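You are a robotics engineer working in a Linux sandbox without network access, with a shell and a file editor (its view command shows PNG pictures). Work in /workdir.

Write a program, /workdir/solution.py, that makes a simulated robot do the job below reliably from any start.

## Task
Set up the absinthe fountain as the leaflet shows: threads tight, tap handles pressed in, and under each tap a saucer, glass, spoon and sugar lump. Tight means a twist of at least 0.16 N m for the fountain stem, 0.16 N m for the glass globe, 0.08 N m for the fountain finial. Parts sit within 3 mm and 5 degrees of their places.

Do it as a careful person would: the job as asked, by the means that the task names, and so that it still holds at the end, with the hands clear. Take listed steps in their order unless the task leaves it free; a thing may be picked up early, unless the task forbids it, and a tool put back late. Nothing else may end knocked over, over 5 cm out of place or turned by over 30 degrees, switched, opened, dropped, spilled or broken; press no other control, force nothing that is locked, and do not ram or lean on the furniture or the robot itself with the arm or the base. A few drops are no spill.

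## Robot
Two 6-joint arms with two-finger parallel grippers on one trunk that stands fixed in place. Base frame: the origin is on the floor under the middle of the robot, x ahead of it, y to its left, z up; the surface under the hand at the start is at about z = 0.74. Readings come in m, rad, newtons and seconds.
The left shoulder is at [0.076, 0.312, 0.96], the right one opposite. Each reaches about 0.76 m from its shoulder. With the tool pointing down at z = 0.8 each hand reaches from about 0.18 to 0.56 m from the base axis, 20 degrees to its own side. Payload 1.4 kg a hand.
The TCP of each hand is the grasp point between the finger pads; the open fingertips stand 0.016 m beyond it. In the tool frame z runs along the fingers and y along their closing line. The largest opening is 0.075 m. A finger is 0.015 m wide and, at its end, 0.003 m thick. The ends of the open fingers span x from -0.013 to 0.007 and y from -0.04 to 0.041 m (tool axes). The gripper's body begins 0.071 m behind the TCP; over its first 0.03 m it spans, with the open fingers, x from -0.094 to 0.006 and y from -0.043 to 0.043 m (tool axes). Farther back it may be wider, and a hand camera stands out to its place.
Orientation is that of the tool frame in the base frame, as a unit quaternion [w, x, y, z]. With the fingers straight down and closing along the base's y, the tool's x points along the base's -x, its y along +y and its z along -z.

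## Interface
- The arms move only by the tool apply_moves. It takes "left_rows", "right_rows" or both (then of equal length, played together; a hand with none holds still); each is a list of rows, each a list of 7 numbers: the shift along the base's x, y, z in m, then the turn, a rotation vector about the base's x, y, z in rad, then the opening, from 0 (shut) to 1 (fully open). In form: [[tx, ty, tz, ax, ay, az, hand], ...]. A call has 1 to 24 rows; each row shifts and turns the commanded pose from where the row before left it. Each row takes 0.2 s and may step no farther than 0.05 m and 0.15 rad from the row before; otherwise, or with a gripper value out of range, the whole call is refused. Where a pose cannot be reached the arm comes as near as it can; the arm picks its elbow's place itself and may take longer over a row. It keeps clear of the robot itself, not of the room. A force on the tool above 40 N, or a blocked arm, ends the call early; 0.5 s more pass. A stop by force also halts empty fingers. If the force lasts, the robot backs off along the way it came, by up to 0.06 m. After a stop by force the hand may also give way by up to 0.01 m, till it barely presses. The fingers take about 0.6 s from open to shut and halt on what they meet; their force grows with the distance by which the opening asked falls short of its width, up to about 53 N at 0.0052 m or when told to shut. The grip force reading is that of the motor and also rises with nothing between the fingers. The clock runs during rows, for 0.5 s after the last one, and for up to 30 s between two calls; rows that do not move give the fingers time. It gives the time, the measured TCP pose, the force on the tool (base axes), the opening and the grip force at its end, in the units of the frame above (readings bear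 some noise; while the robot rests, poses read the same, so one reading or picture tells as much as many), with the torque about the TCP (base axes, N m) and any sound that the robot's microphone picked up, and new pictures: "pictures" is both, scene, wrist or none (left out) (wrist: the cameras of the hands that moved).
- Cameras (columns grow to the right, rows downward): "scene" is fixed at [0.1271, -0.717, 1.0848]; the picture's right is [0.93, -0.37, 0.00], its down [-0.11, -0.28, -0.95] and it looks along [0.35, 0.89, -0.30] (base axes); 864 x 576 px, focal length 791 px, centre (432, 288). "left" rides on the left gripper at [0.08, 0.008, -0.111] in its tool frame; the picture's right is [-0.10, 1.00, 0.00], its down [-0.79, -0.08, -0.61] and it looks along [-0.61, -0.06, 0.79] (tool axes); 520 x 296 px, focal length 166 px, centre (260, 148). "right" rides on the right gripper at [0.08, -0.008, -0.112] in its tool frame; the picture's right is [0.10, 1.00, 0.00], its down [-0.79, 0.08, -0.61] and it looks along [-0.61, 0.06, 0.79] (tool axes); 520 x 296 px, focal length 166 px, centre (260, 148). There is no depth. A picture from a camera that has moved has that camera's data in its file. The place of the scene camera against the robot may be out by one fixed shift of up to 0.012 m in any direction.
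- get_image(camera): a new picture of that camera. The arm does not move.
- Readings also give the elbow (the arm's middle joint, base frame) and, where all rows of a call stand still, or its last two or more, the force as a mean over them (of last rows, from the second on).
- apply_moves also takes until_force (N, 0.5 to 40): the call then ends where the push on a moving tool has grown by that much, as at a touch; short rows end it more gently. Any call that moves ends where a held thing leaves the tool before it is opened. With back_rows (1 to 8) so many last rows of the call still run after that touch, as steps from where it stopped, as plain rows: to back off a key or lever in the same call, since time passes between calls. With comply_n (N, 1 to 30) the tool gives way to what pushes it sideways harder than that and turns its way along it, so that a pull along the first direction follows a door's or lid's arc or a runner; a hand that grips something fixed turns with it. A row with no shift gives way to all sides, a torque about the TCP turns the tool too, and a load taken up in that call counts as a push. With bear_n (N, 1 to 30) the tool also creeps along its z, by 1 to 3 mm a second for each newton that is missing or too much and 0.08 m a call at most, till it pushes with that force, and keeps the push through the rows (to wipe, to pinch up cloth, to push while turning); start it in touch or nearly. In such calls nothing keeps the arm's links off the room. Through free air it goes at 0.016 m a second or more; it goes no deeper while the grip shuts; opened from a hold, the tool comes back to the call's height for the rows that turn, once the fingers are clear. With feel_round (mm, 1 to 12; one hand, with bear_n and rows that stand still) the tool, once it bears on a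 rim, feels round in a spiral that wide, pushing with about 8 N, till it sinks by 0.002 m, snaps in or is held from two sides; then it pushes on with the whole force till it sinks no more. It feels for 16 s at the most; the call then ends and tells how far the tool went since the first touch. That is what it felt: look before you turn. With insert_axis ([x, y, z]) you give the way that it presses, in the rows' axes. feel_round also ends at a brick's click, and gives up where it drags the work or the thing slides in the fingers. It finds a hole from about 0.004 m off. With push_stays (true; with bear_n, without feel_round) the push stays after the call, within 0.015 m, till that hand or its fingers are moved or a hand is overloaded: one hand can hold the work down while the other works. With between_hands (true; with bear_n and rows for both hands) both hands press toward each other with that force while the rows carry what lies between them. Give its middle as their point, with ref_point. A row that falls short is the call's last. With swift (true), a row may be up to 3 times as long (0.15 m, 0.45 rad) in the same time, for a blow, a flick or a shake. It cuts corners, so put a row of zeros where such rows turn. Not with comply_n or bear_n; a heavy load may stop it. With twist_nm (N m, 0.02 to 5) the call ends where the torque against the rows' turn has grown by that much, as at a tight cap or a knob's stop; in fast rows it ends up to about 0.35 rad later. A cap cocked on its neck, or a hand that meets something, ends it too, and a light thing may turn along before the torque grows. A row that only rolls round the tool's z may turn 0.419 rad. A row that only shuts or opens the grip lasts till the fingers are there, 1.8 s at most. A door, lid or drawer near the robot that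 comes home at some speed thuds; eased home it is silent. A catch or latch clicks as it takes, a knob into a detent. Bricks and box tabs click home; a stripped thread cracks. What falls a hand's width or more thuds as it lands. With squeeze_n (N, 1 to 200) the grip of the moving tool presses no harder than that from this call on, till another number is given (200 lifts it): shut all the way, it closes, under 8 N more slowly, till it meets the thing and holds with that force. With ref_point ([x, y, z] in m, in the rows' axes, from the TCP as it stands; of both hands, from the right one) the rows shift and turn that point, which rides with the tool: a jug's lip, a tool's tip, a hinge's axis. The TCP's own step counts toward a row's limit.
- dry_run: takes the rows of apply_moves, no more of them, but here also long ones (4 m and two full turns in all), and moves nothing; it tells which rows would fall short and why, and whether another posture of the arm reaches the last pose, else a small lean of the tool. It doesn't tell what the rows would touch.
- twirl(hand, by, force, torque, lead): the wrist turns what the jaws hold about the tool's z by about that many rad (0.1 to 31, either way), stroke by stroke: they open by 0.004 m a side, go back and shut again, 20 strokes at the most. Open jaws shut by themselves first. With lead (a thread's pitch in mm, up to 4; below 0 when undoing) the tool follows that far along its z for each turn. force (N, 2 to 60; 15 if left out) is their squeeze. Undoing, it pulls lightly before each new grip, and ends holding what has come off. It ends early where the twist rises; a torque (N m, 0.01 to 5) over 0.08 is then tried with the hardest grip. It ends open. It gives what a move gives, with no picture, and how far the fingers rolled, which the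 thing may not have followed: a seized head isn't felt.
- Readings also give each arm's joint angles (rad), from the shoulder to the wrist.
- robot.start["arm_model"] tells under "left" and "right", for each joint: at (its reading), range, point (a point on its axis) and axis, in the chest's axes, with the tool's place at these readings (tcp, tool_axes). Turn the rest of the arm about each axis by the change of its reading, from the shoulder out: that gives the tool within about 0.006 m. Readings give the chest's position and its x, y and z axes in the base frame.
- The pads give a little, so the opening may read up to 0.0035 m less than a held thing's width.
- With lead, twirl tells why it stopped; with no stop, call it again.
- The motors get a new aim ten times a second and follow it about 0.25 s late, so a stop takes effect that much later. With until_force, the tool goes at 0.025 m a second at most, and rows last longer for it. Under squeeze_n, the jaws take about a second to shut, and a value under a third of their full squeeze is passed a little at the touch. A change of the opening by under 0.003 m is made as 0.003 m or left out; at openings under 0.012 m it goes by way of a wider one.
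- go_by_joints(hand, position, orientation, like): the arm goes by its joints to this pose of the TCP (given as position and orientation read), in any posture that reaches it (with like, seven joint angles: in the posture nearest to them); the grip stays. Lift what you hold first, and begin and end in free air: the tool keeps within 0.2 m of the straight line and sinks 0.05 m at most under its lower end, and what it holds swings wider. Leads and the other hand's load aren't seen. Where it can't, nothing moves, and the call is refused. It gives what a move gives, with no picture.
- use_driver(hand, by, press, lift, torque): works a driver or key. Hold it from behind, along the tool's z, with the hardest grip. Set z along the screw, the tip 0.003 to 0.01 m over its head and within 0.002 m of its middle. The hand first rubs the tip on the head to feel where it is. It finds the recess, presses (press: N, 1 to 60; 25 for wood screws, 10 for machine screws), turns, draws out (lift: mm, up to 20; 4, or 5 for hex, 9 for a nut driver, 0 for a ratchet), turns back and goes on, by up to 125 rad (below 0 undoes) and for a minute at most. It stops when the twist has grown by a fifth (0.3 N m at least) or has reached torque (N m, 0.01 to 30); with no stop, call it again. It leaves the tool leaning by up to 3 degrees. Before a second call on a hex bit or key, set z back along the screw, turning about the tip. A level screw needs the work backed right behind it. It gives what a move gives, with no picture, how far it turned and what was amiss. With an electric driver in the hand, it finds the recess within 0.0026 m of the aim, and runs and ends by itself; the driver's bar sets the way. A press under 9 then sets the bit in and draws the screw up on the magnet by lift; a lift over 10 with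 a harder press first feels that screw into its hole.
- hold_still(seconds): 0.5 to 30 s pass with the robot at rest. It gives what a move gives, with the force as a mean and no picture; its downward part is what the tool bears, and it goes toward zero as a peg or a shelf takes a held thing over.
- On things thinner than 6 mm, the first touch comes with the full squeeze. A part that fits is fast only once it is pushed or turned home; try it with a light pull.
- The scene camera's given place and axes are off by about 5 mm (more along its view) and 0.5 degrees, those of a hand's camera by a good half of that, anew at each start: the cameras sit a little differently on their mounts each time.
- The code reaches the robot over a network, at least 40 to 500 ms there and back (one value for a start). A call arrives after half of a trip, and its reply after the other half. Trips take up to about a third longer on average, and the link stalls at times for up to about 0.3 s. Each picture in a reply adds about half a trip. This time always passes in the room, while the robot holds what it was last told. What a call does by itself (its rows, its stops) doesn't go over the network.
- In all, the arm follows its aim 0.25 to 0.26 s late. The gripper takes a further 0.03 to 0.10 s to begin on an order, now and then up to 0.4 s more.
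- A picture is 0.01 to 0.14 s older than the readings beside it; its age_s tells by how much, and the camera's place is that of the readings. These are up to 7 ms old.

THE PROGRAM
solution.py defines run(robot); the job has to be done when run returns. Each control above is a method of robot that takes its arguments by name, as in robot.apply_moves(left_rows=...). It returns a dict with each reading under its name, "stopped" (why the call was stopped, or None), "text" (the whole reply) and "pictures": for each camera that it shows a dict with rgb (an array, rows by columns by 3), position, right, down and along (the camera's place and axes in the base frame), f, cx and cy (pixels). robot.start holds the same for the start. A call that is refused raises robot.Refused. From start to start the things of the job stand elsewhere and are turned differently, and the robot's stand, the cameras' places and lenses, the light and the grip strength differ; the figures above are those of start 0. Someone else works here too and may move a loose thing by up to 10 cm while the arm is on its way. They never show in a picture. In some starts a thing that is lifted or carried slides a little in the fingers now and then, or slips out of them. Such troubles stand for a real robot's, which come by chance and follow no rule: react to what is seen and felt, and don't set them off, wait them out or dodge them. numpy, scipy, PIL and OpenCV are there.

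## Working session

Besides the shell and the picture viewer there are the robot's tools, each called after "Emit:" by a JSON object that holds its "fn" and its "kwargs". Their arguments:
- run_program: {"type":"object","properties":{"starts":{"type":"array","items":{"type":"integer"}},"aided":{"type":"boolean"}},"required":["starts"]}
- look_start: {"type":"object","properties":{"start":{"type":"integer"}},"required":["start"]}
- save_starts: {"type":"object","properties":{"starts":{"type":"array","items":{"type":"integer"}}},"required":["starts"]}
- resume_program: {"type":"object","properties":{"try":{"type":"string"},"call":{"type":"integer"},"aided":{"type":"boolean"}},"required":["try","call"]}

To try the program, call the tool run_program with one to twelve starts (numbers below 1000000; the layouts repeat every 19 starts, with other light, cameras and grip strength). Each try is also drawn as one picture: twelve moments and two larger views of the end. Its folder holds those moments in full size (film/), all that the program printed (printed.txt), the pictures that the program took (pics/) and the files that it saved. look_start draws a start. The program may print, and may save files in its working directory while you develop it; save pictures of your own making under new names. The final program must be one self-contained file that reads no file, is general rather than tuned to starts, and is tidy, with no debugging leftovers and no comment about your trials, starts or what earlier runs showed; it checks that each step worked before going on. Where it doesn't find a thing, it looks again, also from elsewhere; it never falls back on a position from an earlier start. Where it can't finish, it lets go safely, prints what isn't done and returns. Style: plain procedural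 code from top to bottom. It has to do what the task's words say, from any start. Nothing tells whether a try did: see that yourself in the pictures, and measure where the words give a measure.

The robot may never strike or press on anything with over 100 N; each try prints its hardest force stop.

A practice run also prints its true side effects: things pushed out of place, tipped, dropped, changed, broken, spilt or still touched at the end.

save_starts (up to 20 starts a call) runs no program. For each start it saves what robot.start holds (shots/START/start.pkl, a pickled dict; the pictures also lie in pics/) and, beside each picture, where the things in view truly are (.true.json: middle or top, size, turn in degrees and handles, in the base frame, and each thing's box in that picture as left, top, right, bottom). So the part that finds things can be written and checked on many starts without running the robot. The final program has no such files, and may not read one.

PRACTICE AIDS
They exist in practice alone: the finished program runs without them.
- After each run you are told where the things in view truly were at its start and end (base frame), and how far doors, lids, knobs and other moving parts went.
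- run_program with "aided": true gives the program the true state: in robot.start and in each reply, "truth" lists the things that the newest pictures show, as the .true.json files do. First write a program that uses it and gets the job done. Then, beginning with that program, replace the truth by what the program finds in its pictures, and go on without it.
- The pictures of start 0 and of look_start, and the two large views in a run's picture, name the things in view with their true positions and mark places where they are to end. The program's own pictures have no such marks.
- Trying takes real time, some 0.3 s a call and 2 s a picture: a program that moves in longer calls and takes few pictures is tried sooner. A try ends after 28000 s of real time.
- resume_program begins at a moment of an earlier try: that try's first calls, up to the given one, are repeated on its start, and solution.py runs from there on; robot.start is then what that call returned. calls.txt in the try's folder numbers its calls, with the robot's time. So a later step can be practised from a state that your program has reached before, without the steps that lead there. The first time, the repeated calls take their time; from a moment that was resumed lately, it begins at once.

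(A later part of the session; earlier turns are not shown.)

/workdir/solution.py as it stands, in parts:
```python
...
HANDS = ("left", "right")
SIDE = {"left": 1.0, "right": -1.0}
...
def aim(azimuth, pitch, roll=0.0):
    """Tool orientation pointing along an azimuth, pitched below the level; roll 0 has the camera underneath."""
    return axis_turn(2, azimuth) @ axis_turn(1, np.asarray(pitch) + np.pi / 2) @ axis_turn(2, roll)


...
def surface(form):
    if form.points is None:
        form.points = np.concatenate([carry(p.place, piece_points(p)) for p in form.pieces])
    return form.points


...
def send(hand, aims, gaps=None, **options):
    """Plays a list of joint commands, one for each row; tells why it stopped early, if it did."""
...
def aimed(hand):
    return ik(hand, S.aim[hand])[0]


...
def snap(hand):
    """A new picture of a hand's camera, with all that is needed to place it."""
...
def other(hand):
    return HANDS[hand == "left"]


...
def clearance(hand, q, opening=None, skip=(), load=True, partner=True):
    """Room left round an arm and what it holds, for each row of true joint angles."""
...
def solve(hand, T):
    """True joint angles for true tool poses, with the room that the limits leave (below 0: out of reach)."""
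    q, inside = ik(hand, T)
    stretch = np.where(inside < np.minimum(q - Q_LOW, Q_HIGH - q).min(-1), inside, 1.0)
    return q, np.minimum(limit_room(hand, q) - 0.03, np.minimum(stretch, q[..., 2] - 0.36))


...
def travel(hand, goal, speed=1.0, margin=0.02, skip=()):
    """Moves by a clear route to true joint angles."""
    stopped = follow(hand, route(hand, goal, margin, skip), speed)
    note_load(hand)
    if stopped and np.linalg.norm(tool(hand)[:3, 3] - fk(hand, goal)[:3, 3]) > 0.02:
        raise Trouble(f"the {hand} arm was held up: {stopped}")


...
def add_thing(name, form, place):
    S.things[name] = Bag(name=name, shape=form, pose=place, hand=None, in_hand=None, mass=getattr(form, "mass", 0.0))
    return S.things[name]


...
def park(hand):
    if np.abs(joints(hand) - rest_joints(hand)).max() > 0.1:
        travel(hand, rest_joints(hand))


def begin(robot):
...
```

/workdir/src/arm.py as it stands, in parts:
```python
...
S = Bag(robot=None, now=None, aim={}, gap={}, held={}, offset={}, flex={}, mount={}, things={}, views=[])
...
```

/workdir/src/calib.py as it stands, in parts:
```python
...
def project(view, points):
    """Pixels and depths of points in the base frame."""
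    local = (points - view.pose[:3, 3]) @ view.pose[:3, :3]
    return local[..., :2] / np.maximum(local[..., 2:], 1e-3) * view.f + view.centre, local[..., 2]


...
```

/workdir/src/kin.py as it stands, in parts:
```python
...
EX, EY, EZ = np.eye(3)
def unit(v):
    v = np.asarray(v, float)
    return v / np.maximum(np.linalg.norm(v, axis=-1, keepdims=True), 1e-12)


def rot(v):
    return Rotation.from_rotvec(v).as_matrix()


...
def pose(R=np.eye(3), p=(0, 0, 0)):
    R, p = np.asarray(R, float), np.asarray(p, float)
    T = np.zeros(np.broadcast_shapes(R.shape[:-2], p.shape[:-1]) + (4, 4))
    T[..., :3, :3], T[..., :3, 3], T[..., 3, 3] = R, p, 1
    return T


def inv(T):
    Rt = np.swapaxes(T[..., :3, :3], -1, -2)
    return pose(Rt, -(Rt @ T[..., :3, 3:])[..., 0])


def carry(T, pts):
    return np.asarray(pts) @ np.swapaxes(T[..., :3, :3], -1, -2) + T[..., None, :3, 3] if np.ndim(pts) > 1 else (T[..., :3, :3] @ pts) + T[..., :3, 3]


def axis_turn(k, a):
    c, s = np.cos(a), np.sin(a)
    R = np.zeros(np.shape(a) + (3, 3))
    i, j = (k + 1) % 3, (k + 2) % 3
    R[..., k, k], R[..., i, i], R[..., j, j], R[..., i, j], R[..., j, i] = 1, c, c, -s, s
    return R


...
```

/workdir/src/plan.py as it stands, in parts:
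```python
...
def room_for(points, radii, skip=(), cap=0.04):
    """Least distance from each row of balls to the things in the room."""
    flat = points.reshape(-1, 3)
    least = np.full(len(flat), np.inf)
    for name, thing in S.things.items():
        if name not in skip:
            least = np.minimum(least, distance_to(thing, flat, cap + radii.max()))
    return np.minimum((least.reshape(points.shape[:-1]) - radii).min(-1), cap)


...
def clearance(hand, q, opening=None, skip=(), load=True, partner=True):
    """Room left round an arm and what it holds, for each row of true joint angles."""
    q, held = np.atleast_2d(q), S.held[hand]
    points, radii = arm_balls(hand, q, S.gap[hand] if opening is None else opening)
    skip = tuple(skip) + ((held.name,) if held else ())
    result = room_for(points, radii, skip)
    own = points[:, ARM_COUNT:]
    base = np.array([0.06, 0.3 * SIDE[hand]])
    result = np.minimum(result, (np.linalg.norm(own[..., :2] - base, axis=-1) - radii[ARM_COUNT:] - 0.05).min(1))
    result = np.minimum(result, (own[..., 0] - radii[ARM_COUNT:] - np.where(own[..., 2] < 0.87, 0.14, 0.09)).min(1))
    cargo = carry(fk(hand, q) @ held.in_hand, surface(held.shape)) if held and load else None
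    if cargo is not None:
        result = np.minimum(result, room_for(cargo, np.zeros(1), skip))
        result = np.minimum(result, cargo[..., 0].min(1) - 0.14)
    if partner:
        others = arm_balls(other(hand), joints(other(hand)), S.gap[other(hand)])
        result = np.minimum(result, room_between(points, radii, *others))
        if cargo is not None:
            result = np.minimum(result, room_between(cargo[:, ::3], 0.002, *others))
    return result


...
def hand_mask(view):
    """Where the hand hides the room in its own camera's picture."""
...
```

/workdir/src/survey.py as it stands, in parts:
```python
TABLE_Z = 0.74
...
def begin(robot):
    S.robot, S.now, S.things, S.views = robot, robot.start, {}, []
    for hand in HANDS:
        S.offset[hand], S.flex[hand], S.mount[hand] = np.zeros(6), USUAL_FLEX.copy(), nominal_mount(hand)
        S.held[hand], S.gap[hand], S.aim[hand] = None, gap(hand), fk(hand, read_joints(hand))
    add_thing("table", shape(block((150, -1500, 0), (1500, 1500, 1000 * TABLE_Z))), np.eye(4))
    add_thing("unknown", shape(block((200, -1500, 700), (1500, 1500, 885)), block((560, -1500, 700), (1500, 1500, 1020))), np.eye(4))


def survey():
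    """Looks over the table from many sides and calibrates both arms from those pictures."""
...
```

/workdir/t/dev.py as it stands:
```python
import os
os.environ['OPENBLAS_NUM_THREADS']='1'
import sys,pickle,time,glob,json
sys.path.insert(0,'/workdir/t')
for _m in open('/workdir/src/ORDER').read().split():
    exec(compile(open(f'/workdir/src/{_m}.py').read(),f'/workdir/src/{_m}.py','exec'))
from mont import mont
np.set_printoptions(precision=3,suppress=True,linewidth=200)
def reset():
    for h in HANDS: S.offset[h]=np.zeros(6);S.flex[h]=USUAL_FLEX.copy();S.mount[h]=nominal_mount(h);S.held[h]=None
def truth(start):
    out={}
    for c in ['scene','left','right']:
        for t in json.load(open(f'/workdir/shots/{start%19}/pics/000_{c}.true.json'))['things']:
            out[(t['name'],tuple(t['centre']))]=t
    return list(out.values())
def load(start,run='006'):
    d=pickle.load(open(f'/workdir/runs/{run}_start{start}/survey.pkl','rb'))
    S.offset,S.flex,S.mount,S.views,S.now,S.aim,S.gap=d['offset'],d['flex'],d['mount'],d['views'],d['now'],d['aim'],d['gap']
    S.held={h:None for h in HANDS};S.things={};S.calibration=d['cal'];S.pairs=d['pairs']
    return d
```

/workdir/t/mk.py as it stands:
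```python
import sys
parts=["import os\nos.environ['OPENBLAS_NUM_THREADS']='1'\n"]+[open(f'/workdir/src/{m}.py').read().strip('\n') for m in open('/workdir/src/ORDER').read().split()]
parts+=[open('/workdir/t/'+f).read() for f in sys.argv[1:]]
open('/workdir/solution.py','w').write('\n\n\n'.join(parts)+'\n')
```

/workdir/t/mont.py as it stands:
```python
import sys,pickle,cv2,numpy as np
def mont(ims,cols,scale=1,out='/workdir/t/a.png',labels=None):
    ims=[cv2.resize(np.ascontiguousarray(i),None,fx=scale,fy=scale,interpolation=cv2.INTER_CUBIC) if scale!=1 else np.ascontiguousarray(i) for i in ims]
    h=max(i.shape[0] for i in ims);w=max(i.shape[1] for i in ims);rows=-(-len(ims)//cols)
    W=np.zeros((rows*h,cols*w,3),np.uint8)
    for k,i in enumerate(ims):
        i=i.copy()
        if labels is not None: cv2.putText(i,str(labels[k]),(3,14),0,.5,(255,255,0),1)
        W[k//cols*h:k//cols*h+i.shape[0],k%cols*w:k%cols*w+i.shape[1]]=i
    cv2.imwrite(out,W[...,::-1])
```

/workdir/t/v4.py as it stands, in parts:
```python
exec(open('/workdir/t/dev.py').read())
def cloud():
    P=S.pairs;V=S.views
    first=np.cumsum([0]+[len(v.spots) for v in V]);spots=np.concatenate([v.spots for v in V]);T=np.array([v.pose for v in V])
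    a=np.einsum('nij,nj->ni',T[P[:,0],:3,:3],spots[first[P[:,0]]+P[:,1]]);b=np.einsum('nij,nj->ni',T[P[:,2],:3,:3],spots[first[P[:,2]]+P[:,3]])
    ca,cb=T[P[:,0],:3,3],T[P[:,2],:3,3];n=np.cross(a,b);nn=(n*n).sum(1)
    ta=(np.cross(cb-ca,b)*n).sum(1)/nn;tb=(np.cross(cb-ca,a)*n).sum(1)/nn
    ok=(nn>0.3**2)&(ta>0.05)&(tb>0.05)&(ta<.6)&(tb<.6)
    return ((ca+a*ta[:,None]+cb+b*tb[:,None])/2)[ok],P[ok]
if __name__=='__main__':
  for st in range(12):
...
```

View /workdir/t/a.png

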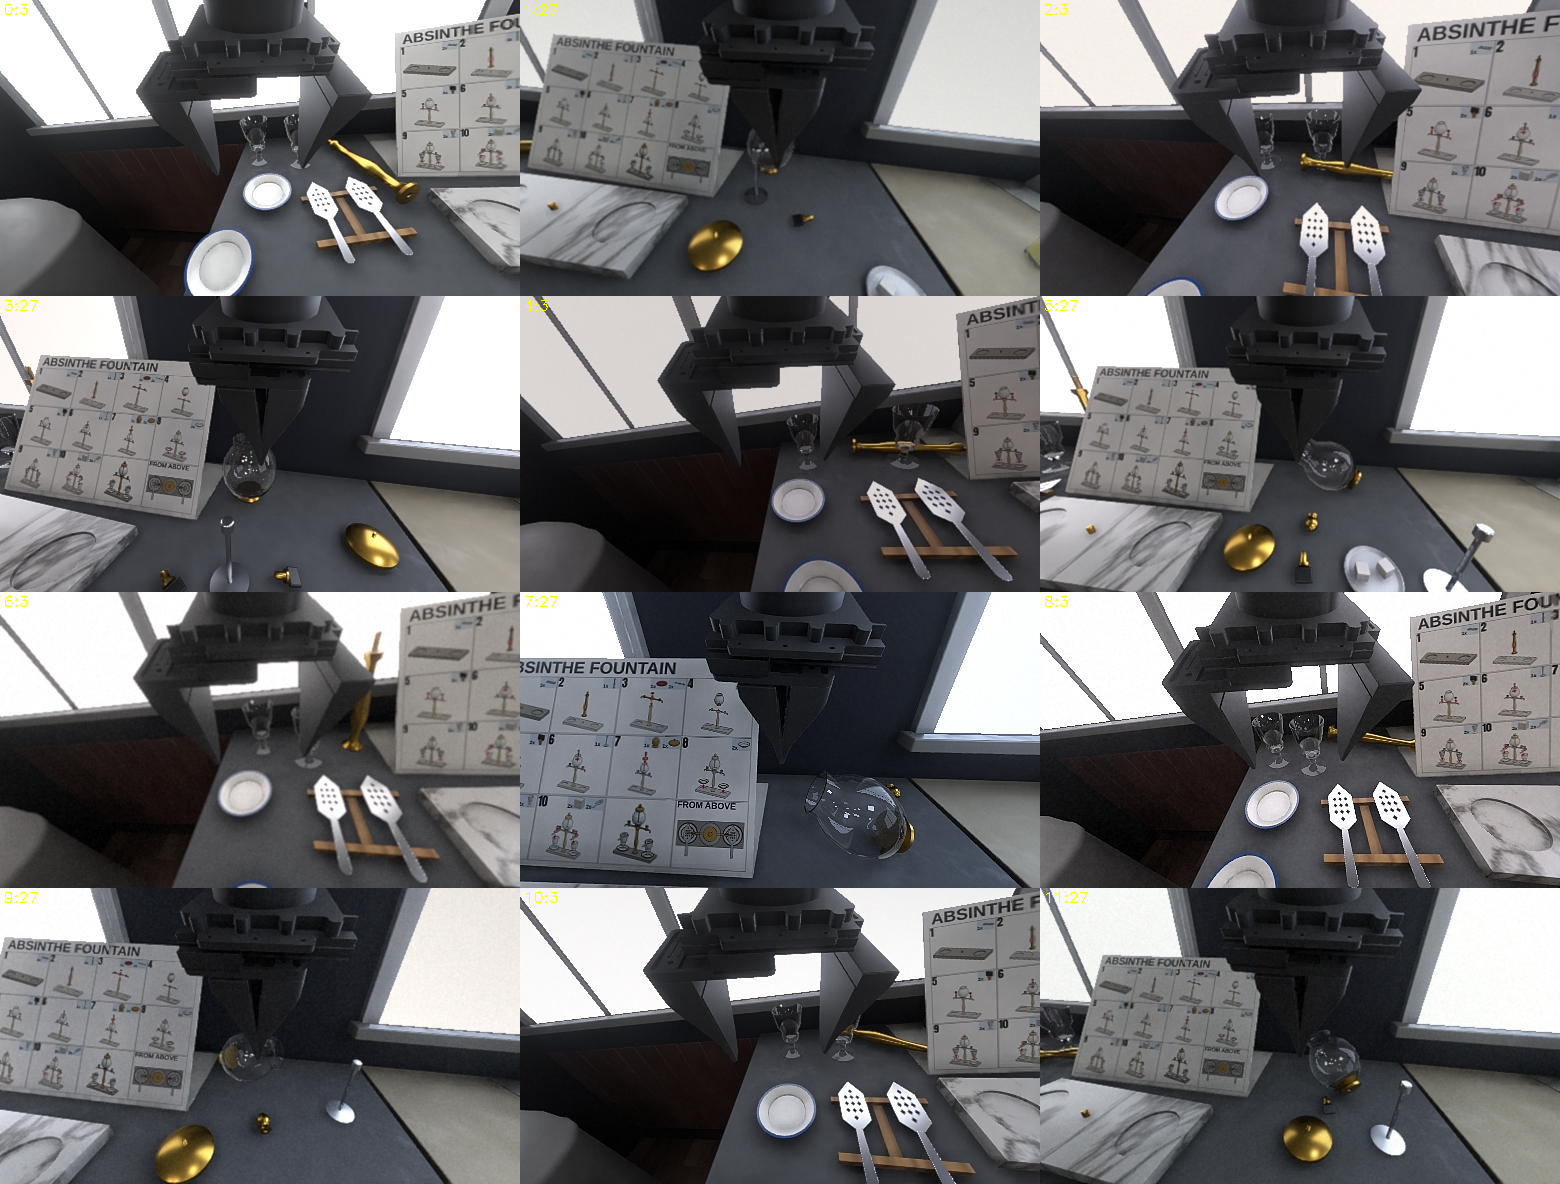

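```bash
cd /workdir; cat > src/head.py <<'EOF'
"""Sets up the absinthe fountain with two arms, guided by the hand cameras."""
from types import SimpleNamespace as Bag

import cv2
import numpy as np
from scipy import ndimage, sparse
from scipy.spatial import ConvexHull
from scipy.spatial.transform import Rotation

cv2.setNumThreads(1)
rad = np.radians
norm = np.linalg.norm
rng = np.random.default_rng(0)
EOF
cat > src/solid.py <<'EOF'
def at(x=0, y=0, z=0, turn=(0, 0, 0)):
    """A pose from mm and a rotation vector in degrees."""
    return pose(rot(rad(turn)), np.array([x, y, z]) / 1000)


def lathe(profile, material, place=np.eye(4), solid=True):
    """A solid of revolution from its outline, given as (radius, height) in mm, counterclockwise.

    Its links are pairs of surface points with their normals; a contour crosses those that turn away from the eye.
    """
    outline = np.array(profile, float) / 1000
    ends = np.roll(outline, -1, 0)
    low, top, cell = np.array([0, outline[:, 1].min() - 0.006]), outline.max(0), 0.0004
    grid = np.stack(np.meshgrid(*[np.arange(a, b + 0.006, cell) for a, b in zip(low, top)], indexing="ij"), -1)
    distance, inside = np.full(grid.shape[:2], np.inf), np.zeros(grid.shape[:2], bool)
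    spacing = np.clip(top[0] / 9, 0.0012, 0.0035)
    normals = unit(ends - outline)[:, ::-1] * (1, -1)
    rings = []
    for k, (a, b) in enumerate(zip(outline, ends)):
        if a[1] != b[1]:
            inside ^= ((a[1] > grid[..., 1]) != (b[1] > grid[..., 1])) & (
                grid[..., 0] < a[0] + (grid[..., 1] - a[1]) * (b[0] - a[0]) / (b[1] - a[1]))
        if a[0] + b[0] > 0:
            along = np.clip((grid - a) @ (b - a) / ((b - a) @ (b - a)), 0, 1)
            distance = np.minimum(distance, norm(grid - a - along[..., None] * (b - a), axis=-1))
            first, last = [unit(normals[k] + n * (n @ normals[k] > 0.8)) for n in (normals[k - 1], normals[(k + 1) % len(normals)])]
            rings.append(np.linspace(np.r_[a, first], np.r_[b, last], int(norm(b - a) / spacing) + 2))
    rings = np.concatenate(rings + [rings[0][:1]] * int(outline[:, 0].min() > 0))
    turn = np.linspace(0, 2 * np.pi, int(2 * np.pi * top[0] / spacing) + 7)
    c, s = np.cos(turn)[:, None], np.sin(turn)[:, None]
    r, z, nr, nz = rings.T
    mesh = np.stack([r * c, r * s, z + 0 * c, nr * c, nr * s, nz + 0 * c], -1)
    links = np.concatenate([np.concatenate([mesh[1:, :-1], mesh[1:, 1:]], -1).reshape(-1, 12),
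                            np.concatenate([mesh[:-1], mesh[1:]], -1).reshape(-1, 12)])
    links = links[(norm(links[:, :6] - links[:, 6:], axis=1) > 1e-6) & (norm(links[:, :2], axis=1) > 1e-4)]
    return Bag(planes=None, place=place, material=material, solid=solid, links=links, skin=mesh[1:].reshape(-1, 6),
               table=np.float32(np.where(inside, -distance, distance)), low=low, cell=cell,
               box=np.array([[-top[0], -top[0], outline[:, 1].min()], [top[0], top[0], top[1]]]))


def hull(corners, material, place=np.eye(4), solid=True):
    """A convex solid from its corners in mm."""
    corners = np.array(corners, float) / 1000
    body = ConvexHull(corners)
    spacing = np.clip(np.ptp(corners, axis=0).max() / 60, 0.0015, 0.02)
    links, skin = [], []
    for k, (face, neighbours) in enumerate(zip(body.simplices, body.neighbors)):
        normal = body.equations[k, :3]
        for corner, neighbour in enumerate(neighbours):
            a, b = corners[np.delete(face, corner)]
            if neighbour > k and normal @ body.equations[neighbour, :3] < 0.9999:
                count = int(norm(b - a) / spacing) + 1
                links += [np.r_[p, normal, p, body.equations[neighbour, :3]] for p in a + np.outer(np.arange(count) + 0.5, b - a) / count]
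        count = int(norm(np.cross(*(corners[face[1:]] - corners[face[0]]))) / (3 * spacing) ** 2) + 1
        skin.append(np.c_[rng.dirichlet(np.ones(3), count) @ corners[face], np.tile(normal, (count, 1))])
    links = np.array(links)
    return Bag(planes=np.unique(body.equations.round(6), axis=0), place=place, material=material, solid=solid, links=links,
               skin=np.concatenate(skin + [np.c_[links[:, :3], unit(links[:, 3:6] + links[:, 9:])]]),
               box=np.array([corners.min(0), corners.max(0)]))


def slab(outline, bottom, top, material, place=np.eye(4)):
    return hull([(x, y, z) for x, y in outline for z in (bottom, top)], material, place)


def block(low, high, material, place=np.eye(4)):
    return slab([(x, y) for x in (low[0], high[0]) for y in (low[1], high[1])], low[2], high[2], material, place)


def rod(radius, bottom, top, material, place=np.eye(4), solid=True):
    return lathe([(0, bottom), (radius, bottom), (radius, top), (0, top)], material, place, solid)


def piece_distance(piece, p):
    if piece.planes is not None:
        outside = norm(np.maximum(np.maximum(piece.box[0] - p, p - piece.box[1]), 0), axis=1)
        inside = (p @ piece.planes[:, :3].T + piece.planes[:, 3]).max(1)
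        return np.where(outside > 0, np.maximum(outside, inside), inside)
    cells = (np.stack([np.hypot(p[:, 0], p[:, 1]), p[:, 2]], 1) - piece.low) / piece.cell
    kept = np.clip(cells, 0, np.array(piece.table.shape) - 1)
    near, beyond = piece.table[tuple(np.rint(kept).astype(int).T)], norm(cells - kept, axis=1) * piece.cell
    return np.where(beyond > 0, np.hypot(beyond + 0.006, np.sqrt(np.maximum(near ** 2 - 0.006 ** 2, 0))), near)


def pieces_distance(pieces, points):
    return np.min([piece_distance(p, carry(inv(p.place), points)) for p in pieces if p.solid] + [np.ones(len(points))], 0)


def thinned(points, spacing):
    """Indices that keep one of the points in each cell of a grid."""
    cells = np.floor(points / spacing).astype(np.int64)
    return np.unique(cells @ 10007 ** np.arange(points.shape[1]), return_index=True)[1]


def shape(*pieces, **traits):
    """Joins pieces; what lies buried in another piece is left out of the links and the skin."""
    links, skins, materials, paints = [], [], [], []
    for piece in pieces:
        R, rest = piece.place[:3, :3], [p for p in pieces if p is not piece]
        alike = [p for p in rest if p.material == piece.material]
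        own = (piece.links.reshape(-1, 3) @ R.T).reshape(-1, 4, 3) + np.outer((1, 0, 1, 0), piece.place[:3, 3])
        lean = 0.0005 * (own[:, 1] - own[:, 3])
        kept = (pieces_distance(rest, own[:, 0]) > -0.0004) & (
            np.minimum(pieces_distance(alike, own[:, 0] + lean), pieces_distance(alike, own[:, 0] - lean)) > -0.0002)
        links.append(own[kept])
        materials += [piece.material] * kept.sum()
        skin = np.c_[carry(piece.place, piece.skin[:, :3]), piece.skin[:, 3:] @ R.T]
        skins.append(skin[(pieces_distance(rest, skin[:, :3] + 0.001 * skin[:, 3:]) > 0) & piece.solid])
        paints += [piece.material] * len(skins[-1])
    links, skin = np.concatenate(links), np.concatenate(skins)
    box = np.array([links[:, 0].min(0), links[:, 0].max(0)])
    size = norm(box[1] - box[0]) / 2
    few = thinned(skin[:, :3], np.clip(size / 9, 0.003, 0.008))
    crease = (norm(links[:, 0] - links[:, 2], axis=1) < 1e-6) & ((links[:, 1] * links[:, 3]).sum(1) < 0.85)
    return Bag(pieces=pieces, links=np.float32(links), crease=crease, materials=np.array(materials), skin=skin[few, :3],
               normals=skin[few, 3:], paints=np.array(paints)[few], centre=box.mean(0), size=size,
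               corners=np.stack(np.meshgrid(*box.T), -1).reshape(-1, 3), **traits)


def distance_to(form, place, points, reach=0.1):
    """Signed distances from points to a shape at a place; those beyond reach come back as reach."""
    corners = carry(place, form.corners)
    low, high = corners.min(0) - reach, corners.max(0) + reach
    near = np.nonzero((points[:, 1] > low[1]) & (points[:, 1] < high[1]) & (points[:, 2] < high[2]))[0]
    near = near[(points[near, 0] > low[0]) & (points[near, 0] < high[0]) & (points[near, 2] > low[2])]
    result = np.full(len(points), reach)
    if len(near):
        result[near] = np.minimum(reach, pieces_distance(form.pieces, carry(inv(place), points[near])))
    return result


def blocked(form, place, points, eye, slack=0.0004):
    """Which of the points a shape hides from the eye; it counts as that much thinner."""
    result = np.zeros(len(points), bool)
    for piece in form.pieces:
        if not piece.solid or piece.material == GLASS:
            continue
        back = inv(place @ piece.place)
        p = carry(back, points)
        way = carry(back, eye) - p
        with np.errstate(divide="ignore", invalid="ignore"):
            if piece.planes is None:
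                cuts = np.sort((piece.box[:, None] + np.outer((slack, -slack), np.ones(3))[:, None] - p) / way, 0)
                enter, leave = np.maximum(cuts[0].max(1), 0), np.minimum(cuts[1].min(1), 1)
            else:
                slope = way @ piece.planes[:, :3].T
                cuts = -(p @ piece.planes[:, :3].T + piece.planes[:, 3] + slack) / slope
                enter, leave = np.where(slope < 0, cuts, 0).max(1), np.where(slope >= 0, cuts, 1).min(1)
        hit = np.nonzero((np.maximum(enter, 0) < np.minimum(leave, 1)) & ~result)[0]
        if piece.planes is None and len(hit):
            steps = enter[hit, None] + (leave - enter)[hit, None] * np.linspace(0, 1, 24) ** 1.5
            inner = piece_distance(piece, (p[hit, None] + steps[..., None] * way[hit, None]).reshape(-1, 3))
            hit = hit[inner.reshape(steps.shape).min(1) < -slack]
        result[hit] = True
    return result


def contour(form, place, eye):
    """Points on the edges that an eye sees of a shape: their outward normals, materials, and which are on an outline."""
    local = np.float32(carry(inv(place), eye))
    p, n, q, m = form.links.transpose(1, 0, 2)
    a, b = np.einsum("ij,ij->i", local - p, n), np.einsum("ij,ij->i", local - q, m)
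    outline = (a > 0) != (b > 0)
    found = np.nonzero(outline | form.crease & ((a > 0) | (form.materials == GLASS)))[0]
    p, n, q, m, a, b, outline = (x[found] for x in (p, n, q, m, a, b, outline))
    share = np.where(outline, a / np.where(outline, a - b, 1), 0)[:, None]
    points = p + share * (q - p)
    normals = np.where(outline[:, None], n + share * (m - n), np.cross(np.cross(n, m), local - points))
    return carry(place, points), unit(normals) @ place[:3, :3].T, form.materials[found], outline
EOF
cat > src/parts.py <<'EOF'
GOLD, STEEL, GLASS, WHITE, WOOD, RED, BLACK, GREY = range(8)
EOF
echo "head kin solid parts arm calib plan survey" > src/ORDER
python3 - <<'EOF'
import re
s=open('/workdir/src/plan.py').read()
s=s.replace("distance_to(thing, flat,","distance_to(thing.shape, thing.pose, flat,").replace("surface(held.shape)","held.shape.skin")
open('/workdir/src/plan.py','w').write(s)
s=open('/workdir/src/survey.py').read()
s=s.replace("1000 * TABLE_Z))","1000 * TABLE_Z), GREY)").replace("(1500, 1500, 885))","(1500, 1500, 885), GREY)").replace("(1500, 1500, 1020))","(1500, 1500, 1020), GREY)")
open('/workdir/src/survey.py','w').write(s)
EOF
cat > t/v7.py <<'EOF'
exec(open('/workdir/t/dev.py').read())
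exec(open('/workdir/t/v4.py').read().split("if __name__")[0].split("\n",1)[1])
import matplotlib; matplotlib.use('Agg'); import matplotlib.pyplot as plt
load(4);X,P=cloud()
t=[t for t in truth(4) if 'plinth' in t['name']][0];print(t)
L=(X-[*t['centre'][:2],0])@axis_turn(2,rad(t['yaw']+90))
f,a=plt.subplots(1,2,figsize=(15,6))
a[0].scatter(L[:,0],L[:,2],s=2,c=L[:,1],cmap='jet',vmin=-.5,vmax=.5);a[0].set_xlim(-.25,.35);a[0].set_ylim(.7,1.05);a[0].grid()
a[1].scatter(-L[:,1],L[:,0],s=2,c=L[:,2],cmap='jet',vmin=.72,vmax=1);a[1].set_xlim(-.7,.7);a[1].set_ylim(-.3,.4);a[1].grid()
plt.tight_layout();plt.savefig('/workdir/t/a.png',dpi=80)
EOF
python3 t/v7.py
```

```text
Traceback (most recent call last):
  File "/workdir/t/v7.py", line 3, in <module>
    import matplotlib; matplotlib.use('Agg'); import matplotlib.pyplot as plt
    ^^^^^^^^^^^^^^^^^
ModuleNotFoundError: No module named 'matplotlib'
```

View /workdir/t/a.png

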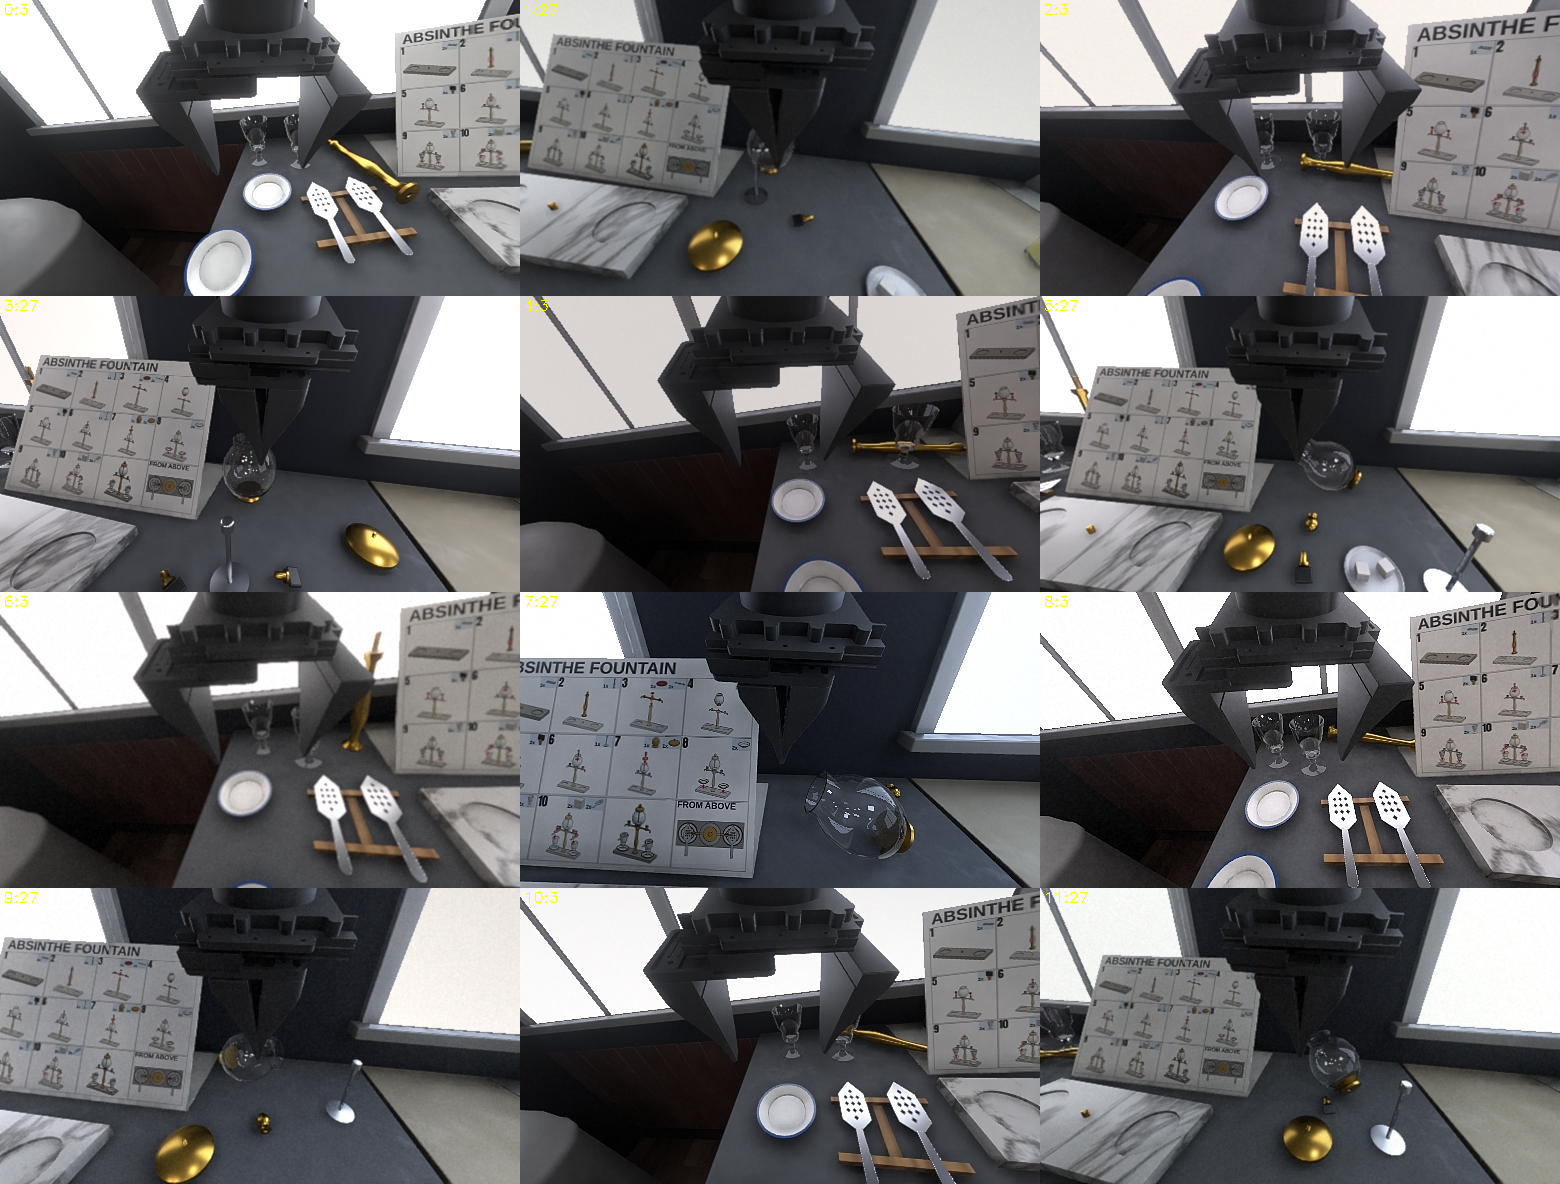

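```bash
cd /workdir; cat >> t/dev.py <<'EOF'
def cloud():
    P=S.pairs;V=S.views
    first=np.cumsum([0]+[len(v.spots) for v in V[:30]]);spots=np.concatenate([v.spots for v in V[:30]]);T=np.array([v.pose for v in V])
    a=np.einsum('nij,nj->ni',T[P[:,0],:3,:3],spots[first[P[:,0]]+P[:,1]]);b=np.einsum('nij,nj->ni',T[P[:,2],:3,:3],spots[first[P[:,2]]+P[:,3]])
    ca,cb=T[P[:,0],:3,3],T[P[:,2],:3,3];n=np.cross(a,b);nn=(n*n).sum(1)
    ta=(np.cross(cb-ca,b)*n).sum(1)/nn;tb=(np.cross(cb-ca,a)*n).sum(1)/nn
    ok=(nn>0.3**2)&(ta>0.05)&(tb>0.05)&(ta<.6)&(tb<.6)
    return ((ca+a*ta[:,None]+cb+b*tb[:,None])/2)[ok]
def rectify(v,T,xs,ys):
    G=np.stack([*np.meshgrid(xs,ys),np.zeros((len(ys),len(xs)))],-1)
    u,d=project(v,G@T[:3,:3].T+T[:3,3]);u=np.float32(u);u[d<.02]=-99
    return cv2.remap(v.rgb,u[...,0],u[...,1],cv2.INTER_CUBIC),cv2.remap(np.uint8(~hand_mask(v)),u[...,0],u[...,1],cv2.INTER_NEAREST)>0,d
def ortho(views,T,xs,ys):
    A=[]
    for v in views:
        im,ok,d=rectify(v,T,xs,ys);A.append(np.where((ok&(d<.5))[...,None],np.float32(im),np.nan))
    import warnings;warnings.simplefilter('ignore')
    return np.uint8(np.nan_to_num(np.nanmedian(A,0)))
def grid(im,xs,ys,step,every=1):
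    im=np.ascontiguousarray(im);ov=im.copy()
    for ax,vals in enumerate((xs,ys)):
        for k in range(int(np.ceil(min(vals)/step)),int(np.floor(max(vals)/step))+1):
            p=int(round((k*step-vals[0])/(vals[1]-vals[0])))
            cv2.line(ov,*([(p,0),(p,9999)] if ax==0 else [(0,p),(9999,p)]),(0,255,255) if k%every==0 else (0,140,140),1)
            if k%every==0: cv2.putText(im,'%g'%round(k*step*1000),(p+2,10) if ax==0 else (0,p-2),0,.38,(255,255,0),1);cv2.putText(ov,'%g'%round(k*step*1000),(p+2,10) if ax==0 else (0,p-2),0,.38,(255,255,0),1)
    return cv2.addWeighted(im,.7,ov,.3,0)
EOF
cat > t/v7.py <<'EOF'
exec(open('/workdir/t/dev.py').read())
for st in range(12):
    load(st);X=cloud()
    t=[t for t in truth(st) if 'plinth' in t['name']][0]
    L=(X-[*t['centre'][:2],0])@axis_turn(2,rad(t['yaw']+90))
    m=(L[:,2]>.78)&(abs(L[:,1])<.25)&(abs(L[:,0]-.085-(L[:,2]-.74)*.55)<.05);w=np.ones(m.sum());A=np.c_[w,L[m,1],L[m,2]-.74]
    for i in range(30):
        c=np.linalg.lstsq(A*w[:,None],L[m,0]*w,rcond=None)[0];r=L[m,0]-A@c;w=1/np.sqrt(1+(r/.001)**2)
    g=L[m][abs(r)<.002]
    print(st,m.sum(),len(g),c[0].round(3),np.degrees(np.arctan(c[1:])),np.percentile(g[:,1],[.5,99.5]),np.percentile(g[:,2],99.5).round(3),'table pts',((abs(X[:,2]-.736)<.007)&(X[:,0]>.25)).sum())
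load(0)
xs=np.arange(-.9,.5,.001);ys=np.arange(-.85,-.2,.001)
T=pose(rot([0,.0187,0])@np.array([[0,-1,0],[-1,0,0],[0,0,-1.]]),(0,0,.745))
mont([grid(ortho(S.views,T,xs,ys),xs,ys,.1)],1)
EOF
python3 t/v7.py
```

```text
0 1414 1088 0.114 [ 0.98  30.581] [-0.181  0.197] 0.995 table pts 42
1 2335 1814 0.086 [ 3.47  31.215] [-0.215  0.171] 0.987 table pts 108Traceback (most recent call last):
  File "/workdir/t/v7.py", line 10, in <module>
    print(st,m.sum(),len(g),c[0].round(3),np.degrees(np.arctan(c[1:])),np.percentile(g[:,1],[.5,99.5]),np.percentile(g[:,2],99.5).round(3),'table pts',((abs(X[:,2]-.736)<.007)&(X[:,0]>.25)).sum())
                                                                       ~~~~~~~~~~~~~^^^^^^^^^^^^^^^^^^
    return _quantile_unchecked(
        a, q, axis, out, overwrite_input, method, keepdims, weights)
    return _ureduce(a,
                    func=_quantile_ureduce_func,
    ...<5 lines>...
                    overwrite_input=overwrite_input,
                    method=method)
    r = func(a, **kwargs)
    result = _quantile(arr,
                       quantiles=q,
    ...<2 lines>...
                       out=out,
                       weights=wgt)
    slices_having_nans = np.isnan(arr[-1, ...])
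                                  ~~~^^^^^^^^^
IndexError: index -1 is out of bounds for axis 0 with size 0
```

```bash
cd /workdir; sed -i 's/<.05);w=np/<.09);w=np/; s/range(30)/range(100)/' t/v7.py; python3 t/v7.py 2>&1 | tail -14
```

```text
                    overwrite_input=overwrite_input,
                    method=method)
    r = func(a, **kwargs)
    result = _quantile(arr,
                       quantiles=q,
    ...<2 lines>...
                       out=out,
                       weights=wgt)
    slices_having_nans = np.isnan(arr[-1, ...])
                                  ~~~^^^^^^^^^
IndexError: index -1 is out of bounds for axis 0 with size 0
```

```bash
cd /workdir; sed -i "s/rad(t\['yaw'\]+90)/rad(t['yaw']%180-90)/" t/v7.py; python3 t/v7.py 2>&1 | tail -14 | cut -c1-150
```

```text
0 1423 1088 0.114 [ 0.98  30.582] [-0.181  0.197] 0.995 table pts 42
1 2357 1814 0.086 [ 3.47  31.215] [-0.215  0.171] 0.987 table pts 108
2 2089 1834 0.07 [-2.912 31.007] [-0.147  0.241] 0.998 table pts 40
3 2513 2082 0.088 [-3.165 30.704] [-0.22   0.164] 0.995 table pts 60
4 1927 1636 0.098 [ 2.198 30.887] [-0.2    0.176] 0.988 table pts 83
5 2917 2448 0.084 [ 0.569 31.098] [-0.19   0.197] 0.988 table pts 97
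6 3467 3064 0.089 [ 4.322 30.991] [-0.224  0.161] 0.991 table pts 75
7 1767 1559 0.091 [ 2.525 30.684] [-0.204  0.182] 0.992 table pts 62
8 1591 1255 0.103 [-4.194 31.309] [-0.198  0.189] 0.986 table pts 109
9 2606 2143 0.099 [-0.533 30.801] [-0.248  0.143] 0.993 table pts 83
10 2206 1854 0.096 [-1.964 31.191] [-0.234  0.153] 0.987 table pts 89
11 1632 1252 0.098 [-3.457 30.625] [-0.194  0.198] 0.99 table pts 74
```

View /workdir/t/a.png

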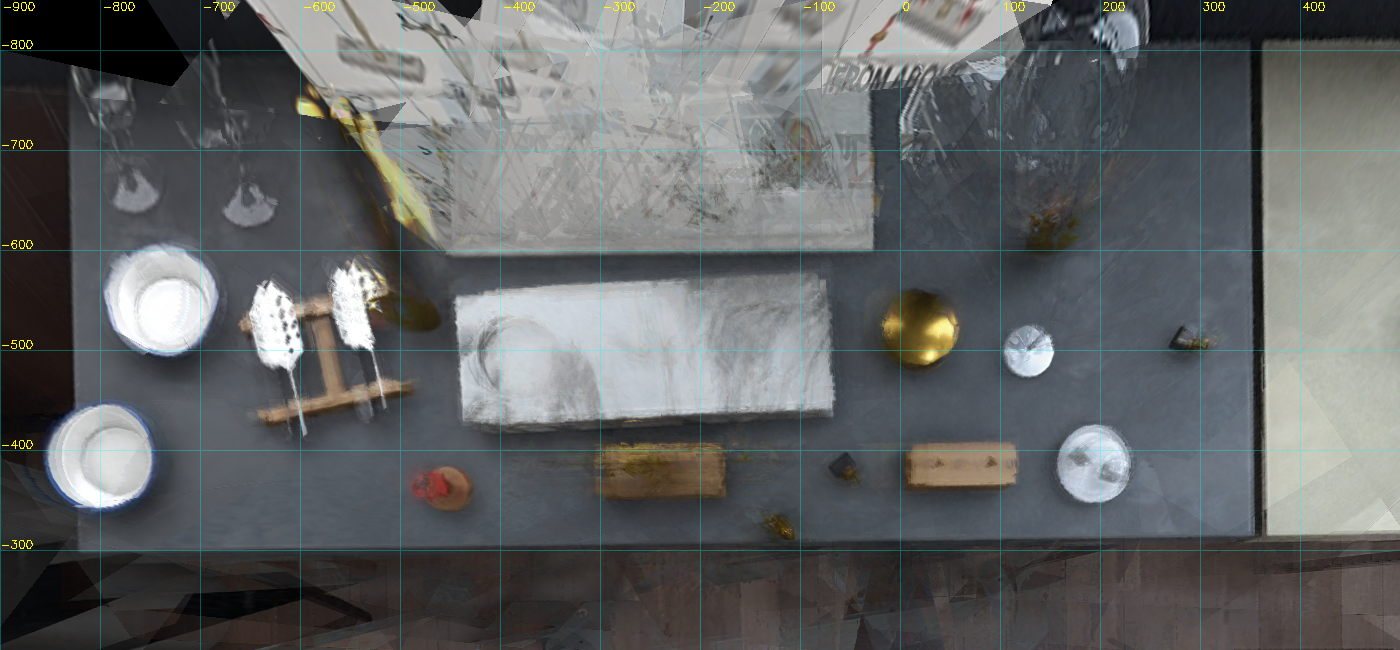

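```bash
cd /workdir; cat > t/ex5.py <<'EOF'
import pickle,time
def closeups(hand,X,dist,wish,n=6000):
    base=np.arctan2(X[1]-.3*SIDE[hand],X[0]-.06)
    R=aim(base+rng.uniform(-1.3,1.3,n),rng.uniform(0,1.9,n),rng.normal(size=n)*.35)
    ray=unit(np.c_[rng.uniform(-.9,.9,n),rng.uniform(-.5,.0,n),np.ones(n)])
    d=dist*rng.uniform(1,2.2,n)
    local=carry(S.mount[hand],ray*d[:,None])
    T=pose(R,X-np.einsum('nij,nj->ni',R,local))
    q,room=solve(hand,T);eye=carry(T,S.mount[hand][:3,3]);way=unit(eye-X)
    w=np.array([-np.cos(wish[0])*np.cos(wish[1]),-np.sin(wish[0])*np.cos(wish[1]),np.sin(wish[1])])
    cost=np.log(d*ray[:,2])+2.5*np.arccos(way@w)+.5*np.hypot(ray[:,0],ray[:,1])
    I=np.nonzero(room>0)[0];I=I[np.argsort(cost[I])][:900]
    for part in np.array_split(I,12):
        ok=clearance(hand,q[part],0.075)>.013
        if ok.any(): return q[part[ok][0]]
def run(robot):
    begin(robot)
    d=pickle.load(open('/workdir/runs/006_start0/survey.pkl','rb'))
    S.offset,S.flex,S.mount=d['offset'],d['flex'],d['mount'];del S.things['unknown']
    W=pose(rot([0.005,.0187,0]),(0,0,.7436))
    S.things['table'].pose=W@at(z=-740)
    def put(name,form,x,y,yaw=0): add_thing(name,form,W@at(x,y,0,(0,0,yaw)))
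    C=lambda r,h:shape(rod(r,0,h,GREY));B=lambda a,b,h:shape(block((-a,-b,0),(a,b,h),GREY))
    put('plinth',shape(block((-63,-175,0),(63,175,20),GREY),rod(6,0,34,GREY)),488,245,3)
    put('leaf',shape(hull([(0,-215,0),(0,215,0),(170,-215,290),(170,215,290),(250,-215,0),(250,215,0)],GREY)),590,245,1)
    put('wall',B(20,1500,900),830,0)
    put('bar',B(20,123,56),376,236,1);put('washer',C(22,26),361,451);put('guard',shape(rod(26,0,6,GREY),rod(9,0,114,GREY)),498,-127);put('lid',C(37,38),511,-17)
    put('s1',C(53,21),389,779);put('s2',C(53,21),535,724);put('g1',C(36,126),652,650);put('g2',C(36,126),666,763)
    put('rack',B(90,80,15),490,570,13);put('stem',B(122,24,46),631,516,25);put('globe',C(75,115),645,-143)
    put('dish',C(40,22),384,-191);put('holder',B(23,56,26),379,-60);put('fin',C(18,23),318,118);put('h1',C(18,18),379,55);put('h2',C(18,18),507,-287)
    out=[]
    plan={'left':[('washer',(361,451,15),.05),('bar',(376,236,37),.09),('barL',(376,326,37),.06),('s1',(389,779,10),.09),('spoons',(490,570,12),.1),('stemfoot',(545,478,20),.06),('stem',(631,516,20),.12),('g1',(652,650,62),.1),('recess',(482,355,20),.08),('stud',(488,245,25),.05),('fin',(318,118,11),.05),('h1',(379,55,8),.05)],
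     'right':[('dish',(384,-191,10),.06),('h2',(507,-287,8),.05),('guard',(498,-127,56),.1),('globe',(645,-143,55),.12),('lid',(511,-17,18),.07),('holder',(379,-60,12),.08),('barR',(376,146,37),.06)]}
    for hand in HANDS:
        park(other(hand))
        for name,X,dist in plan[hand]:
            X=carry(W,np.array(X)/1000);az=np.arctan2(X[1]-.3*SIDE[hand],X[0]-.06)
            for k,wish in enumerate([(az-.9,.15),(az,0),(az,1.5),(az+.9,.15)]):
                q=closeups(hand,X,dist,wish)
                if q is None: continue
                try: travel(hand,q,1,.015)
                except Trouble as e: print(name,e);continue
                send(hand,[aimed(hand)]*2);v=snap(hand);v.name=name;v.X=X;out.append(v)
        if hand=='left':
            for X in [(.63,.09,.79),(.63,.19,.79),(.63,.3,.79),(.63,.39,.79),(.67,.09,.87),(.67,.19,.87),(.67,.3,.87),(.67,.39,.87),(.71,.15,.94),(.71,.33,.94)]:
                q=closeups(hand,np.array(X),.05,(0,.5))
                if q is None: continue
                try: travel(hand,q,1,.015)
                except Trouble as e: print(X,e);continue
                send(hand,[aimed(hand)]*2);v=snap(hand);v.name='leaf';v.X=np.array(X);out.append(v)
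    pickle.dump(out,open('close.pkl','wb'));print(len(out),time.process_time())
EOF
python3 t/mk.py ex5.py; python3 -c "
import ast;ast.parse(open('solution.py').read())"
```

```text
(no output)
```

Emit:
{"fn": "run_program", "kwargs": {"starts": [0]}}

```text
start 0: the program ran to its end; ended at 442 s after 234 calls; force stops 0; side effects: none; picture: runs/007_start0/film.png
truly, at the start (base frame, m): marble plinth middle [0.481, 0.239, 0.756], turned -88.0 degrees; tap bar middle [0.37, 0.23, 0.777], turned -90.0 degrees; rubber washer middle [0.358, 0.446, 0.757], turned -112.0 degrees; ice guard middle [0.486, -0.133, 0.796], turned -138.0 degrees; fountain lid middle [0.501, -0.024, 0.758], turned -90.0 degrees; bistro saucer middle [0.39, 0.774, 0.75], turned 50.0 degrees; absinthe glass middle [0.652, 0.642, 0.802], turned 125.0 degrees; absinthe spoon middle [0.481, 0.603, 0.753], turned -168.0 degrees; sugar lump middle [0.381, -0.181, 0.752], turned -136.0 degrees; bistro saucer middle [0.534, 0.718, 0.75], turned -86.0 degrees; absinthe glass middle [0.668, 0.755, 0.802], turned 88.0 degrees; absinthe spoon middle [0.498, 0.525, 0.753], turned -168.0 degrees; sugar lump middle [0.363, -0.21, 0.752], turned -106.0 degrees; fountain stem middle [0.629, 0.508, 0.759], turned 24.0 degrees; glass globe middle [0.631, -0.15, 0.797], turned 84.0 degrees; fountain finial middle [0.313, 0.112, 0.751], turned 42.0 degrees
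truly, at the end (base frame, m): marble plinth middle [0.481, 0.239, 0.756], turned -88.0 degrees; tap bar middle [0.37, 0.23, 0.777], turned -90.0 degrees; rubber washer middle [0.358, 0.446, 0.757], turned -112.0 degrees; ice guard middle [0.486, -0.133, 0.796], turned -138.0 degrees; fountain lid middle [0.501, -0.024, 0.758], turned -90.0 degrees; bistro saucer middle [0.39, 0.774, 0.75], turned 50.0 degrees; absinthe glass middle [0.652, 0.642, 0.802], turned 125.0 degrees; absinthe spoon middle [0.481, 0.603, 0.753], turned -168.0 degrees; sugar lump middle [0.381, -0.181, 0.752], turned -136.0 degrees; bistro saucer middle [0.534, 0.718, 0.75], turned -86.0 degrees; absinthe glass middle [0.668, 0.755, 0.802], turned 88.0 degrees; absinthe spoon middle [0.498, 0.525, 0.753], turned -168.0 degrees; sugar lump middle [0.363, -0.21, 0.752], turned -106.0 degrees; fountain stem middle [0.629, 0.508, 0.759], turned 24.0 degrees; glass globe middle [0.631, -0.15, 0.797], turned 84.0 degrees; fountain finial middle [0.313, 0.112, 0.751], turned 42.0 degrees
(0.71, 0.33, 0.94) the left arm was held up: stopped in row 8 (left hand): the arm was blocked (hand on something outside); the commanded pose is now the measured one
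71 8.055637624
```

```bash
cd /workdir; cat >> t/dev.py <<'EOF'
def close():
    load(0);return pickle.load(open('/workdir/runs/007_start0/close.pkl','rb'))
def facing(v,X,up=EZ):
    z=unit(X-v.pose[:3,3]);x=unit(np.cross(z,up));return pose(np.stack([x,np.cross(z,x),z],1),X)
EOF
cat > t/v8.py <<'EOF'
exec(open('/workdir/t/dev.py').read())
V=close();ims=[];lab=[]
for a in sys.argv[1:]:
    name,r=a.split(':');r=float(r)/1000;xs=np.linspace(-r,r,380)
    for k,v in enumerate(V):
        if v.name==name:
            ims.append(rectify(v,facing(v,v.X),xs,xs[45:-45])[0]);d=v.pose[:3,3]-v.X;lab.append(f'{k} {name} d{norm(d):.3f} el{np.degrees(np.arcsin(d[2]/norm(d))):.0f}')
mont(ims,4,labels=lab)
EOF
python3 t/v8.py h2:26 h1:26 fin:26 washer:30
```

```text
(no output)
```

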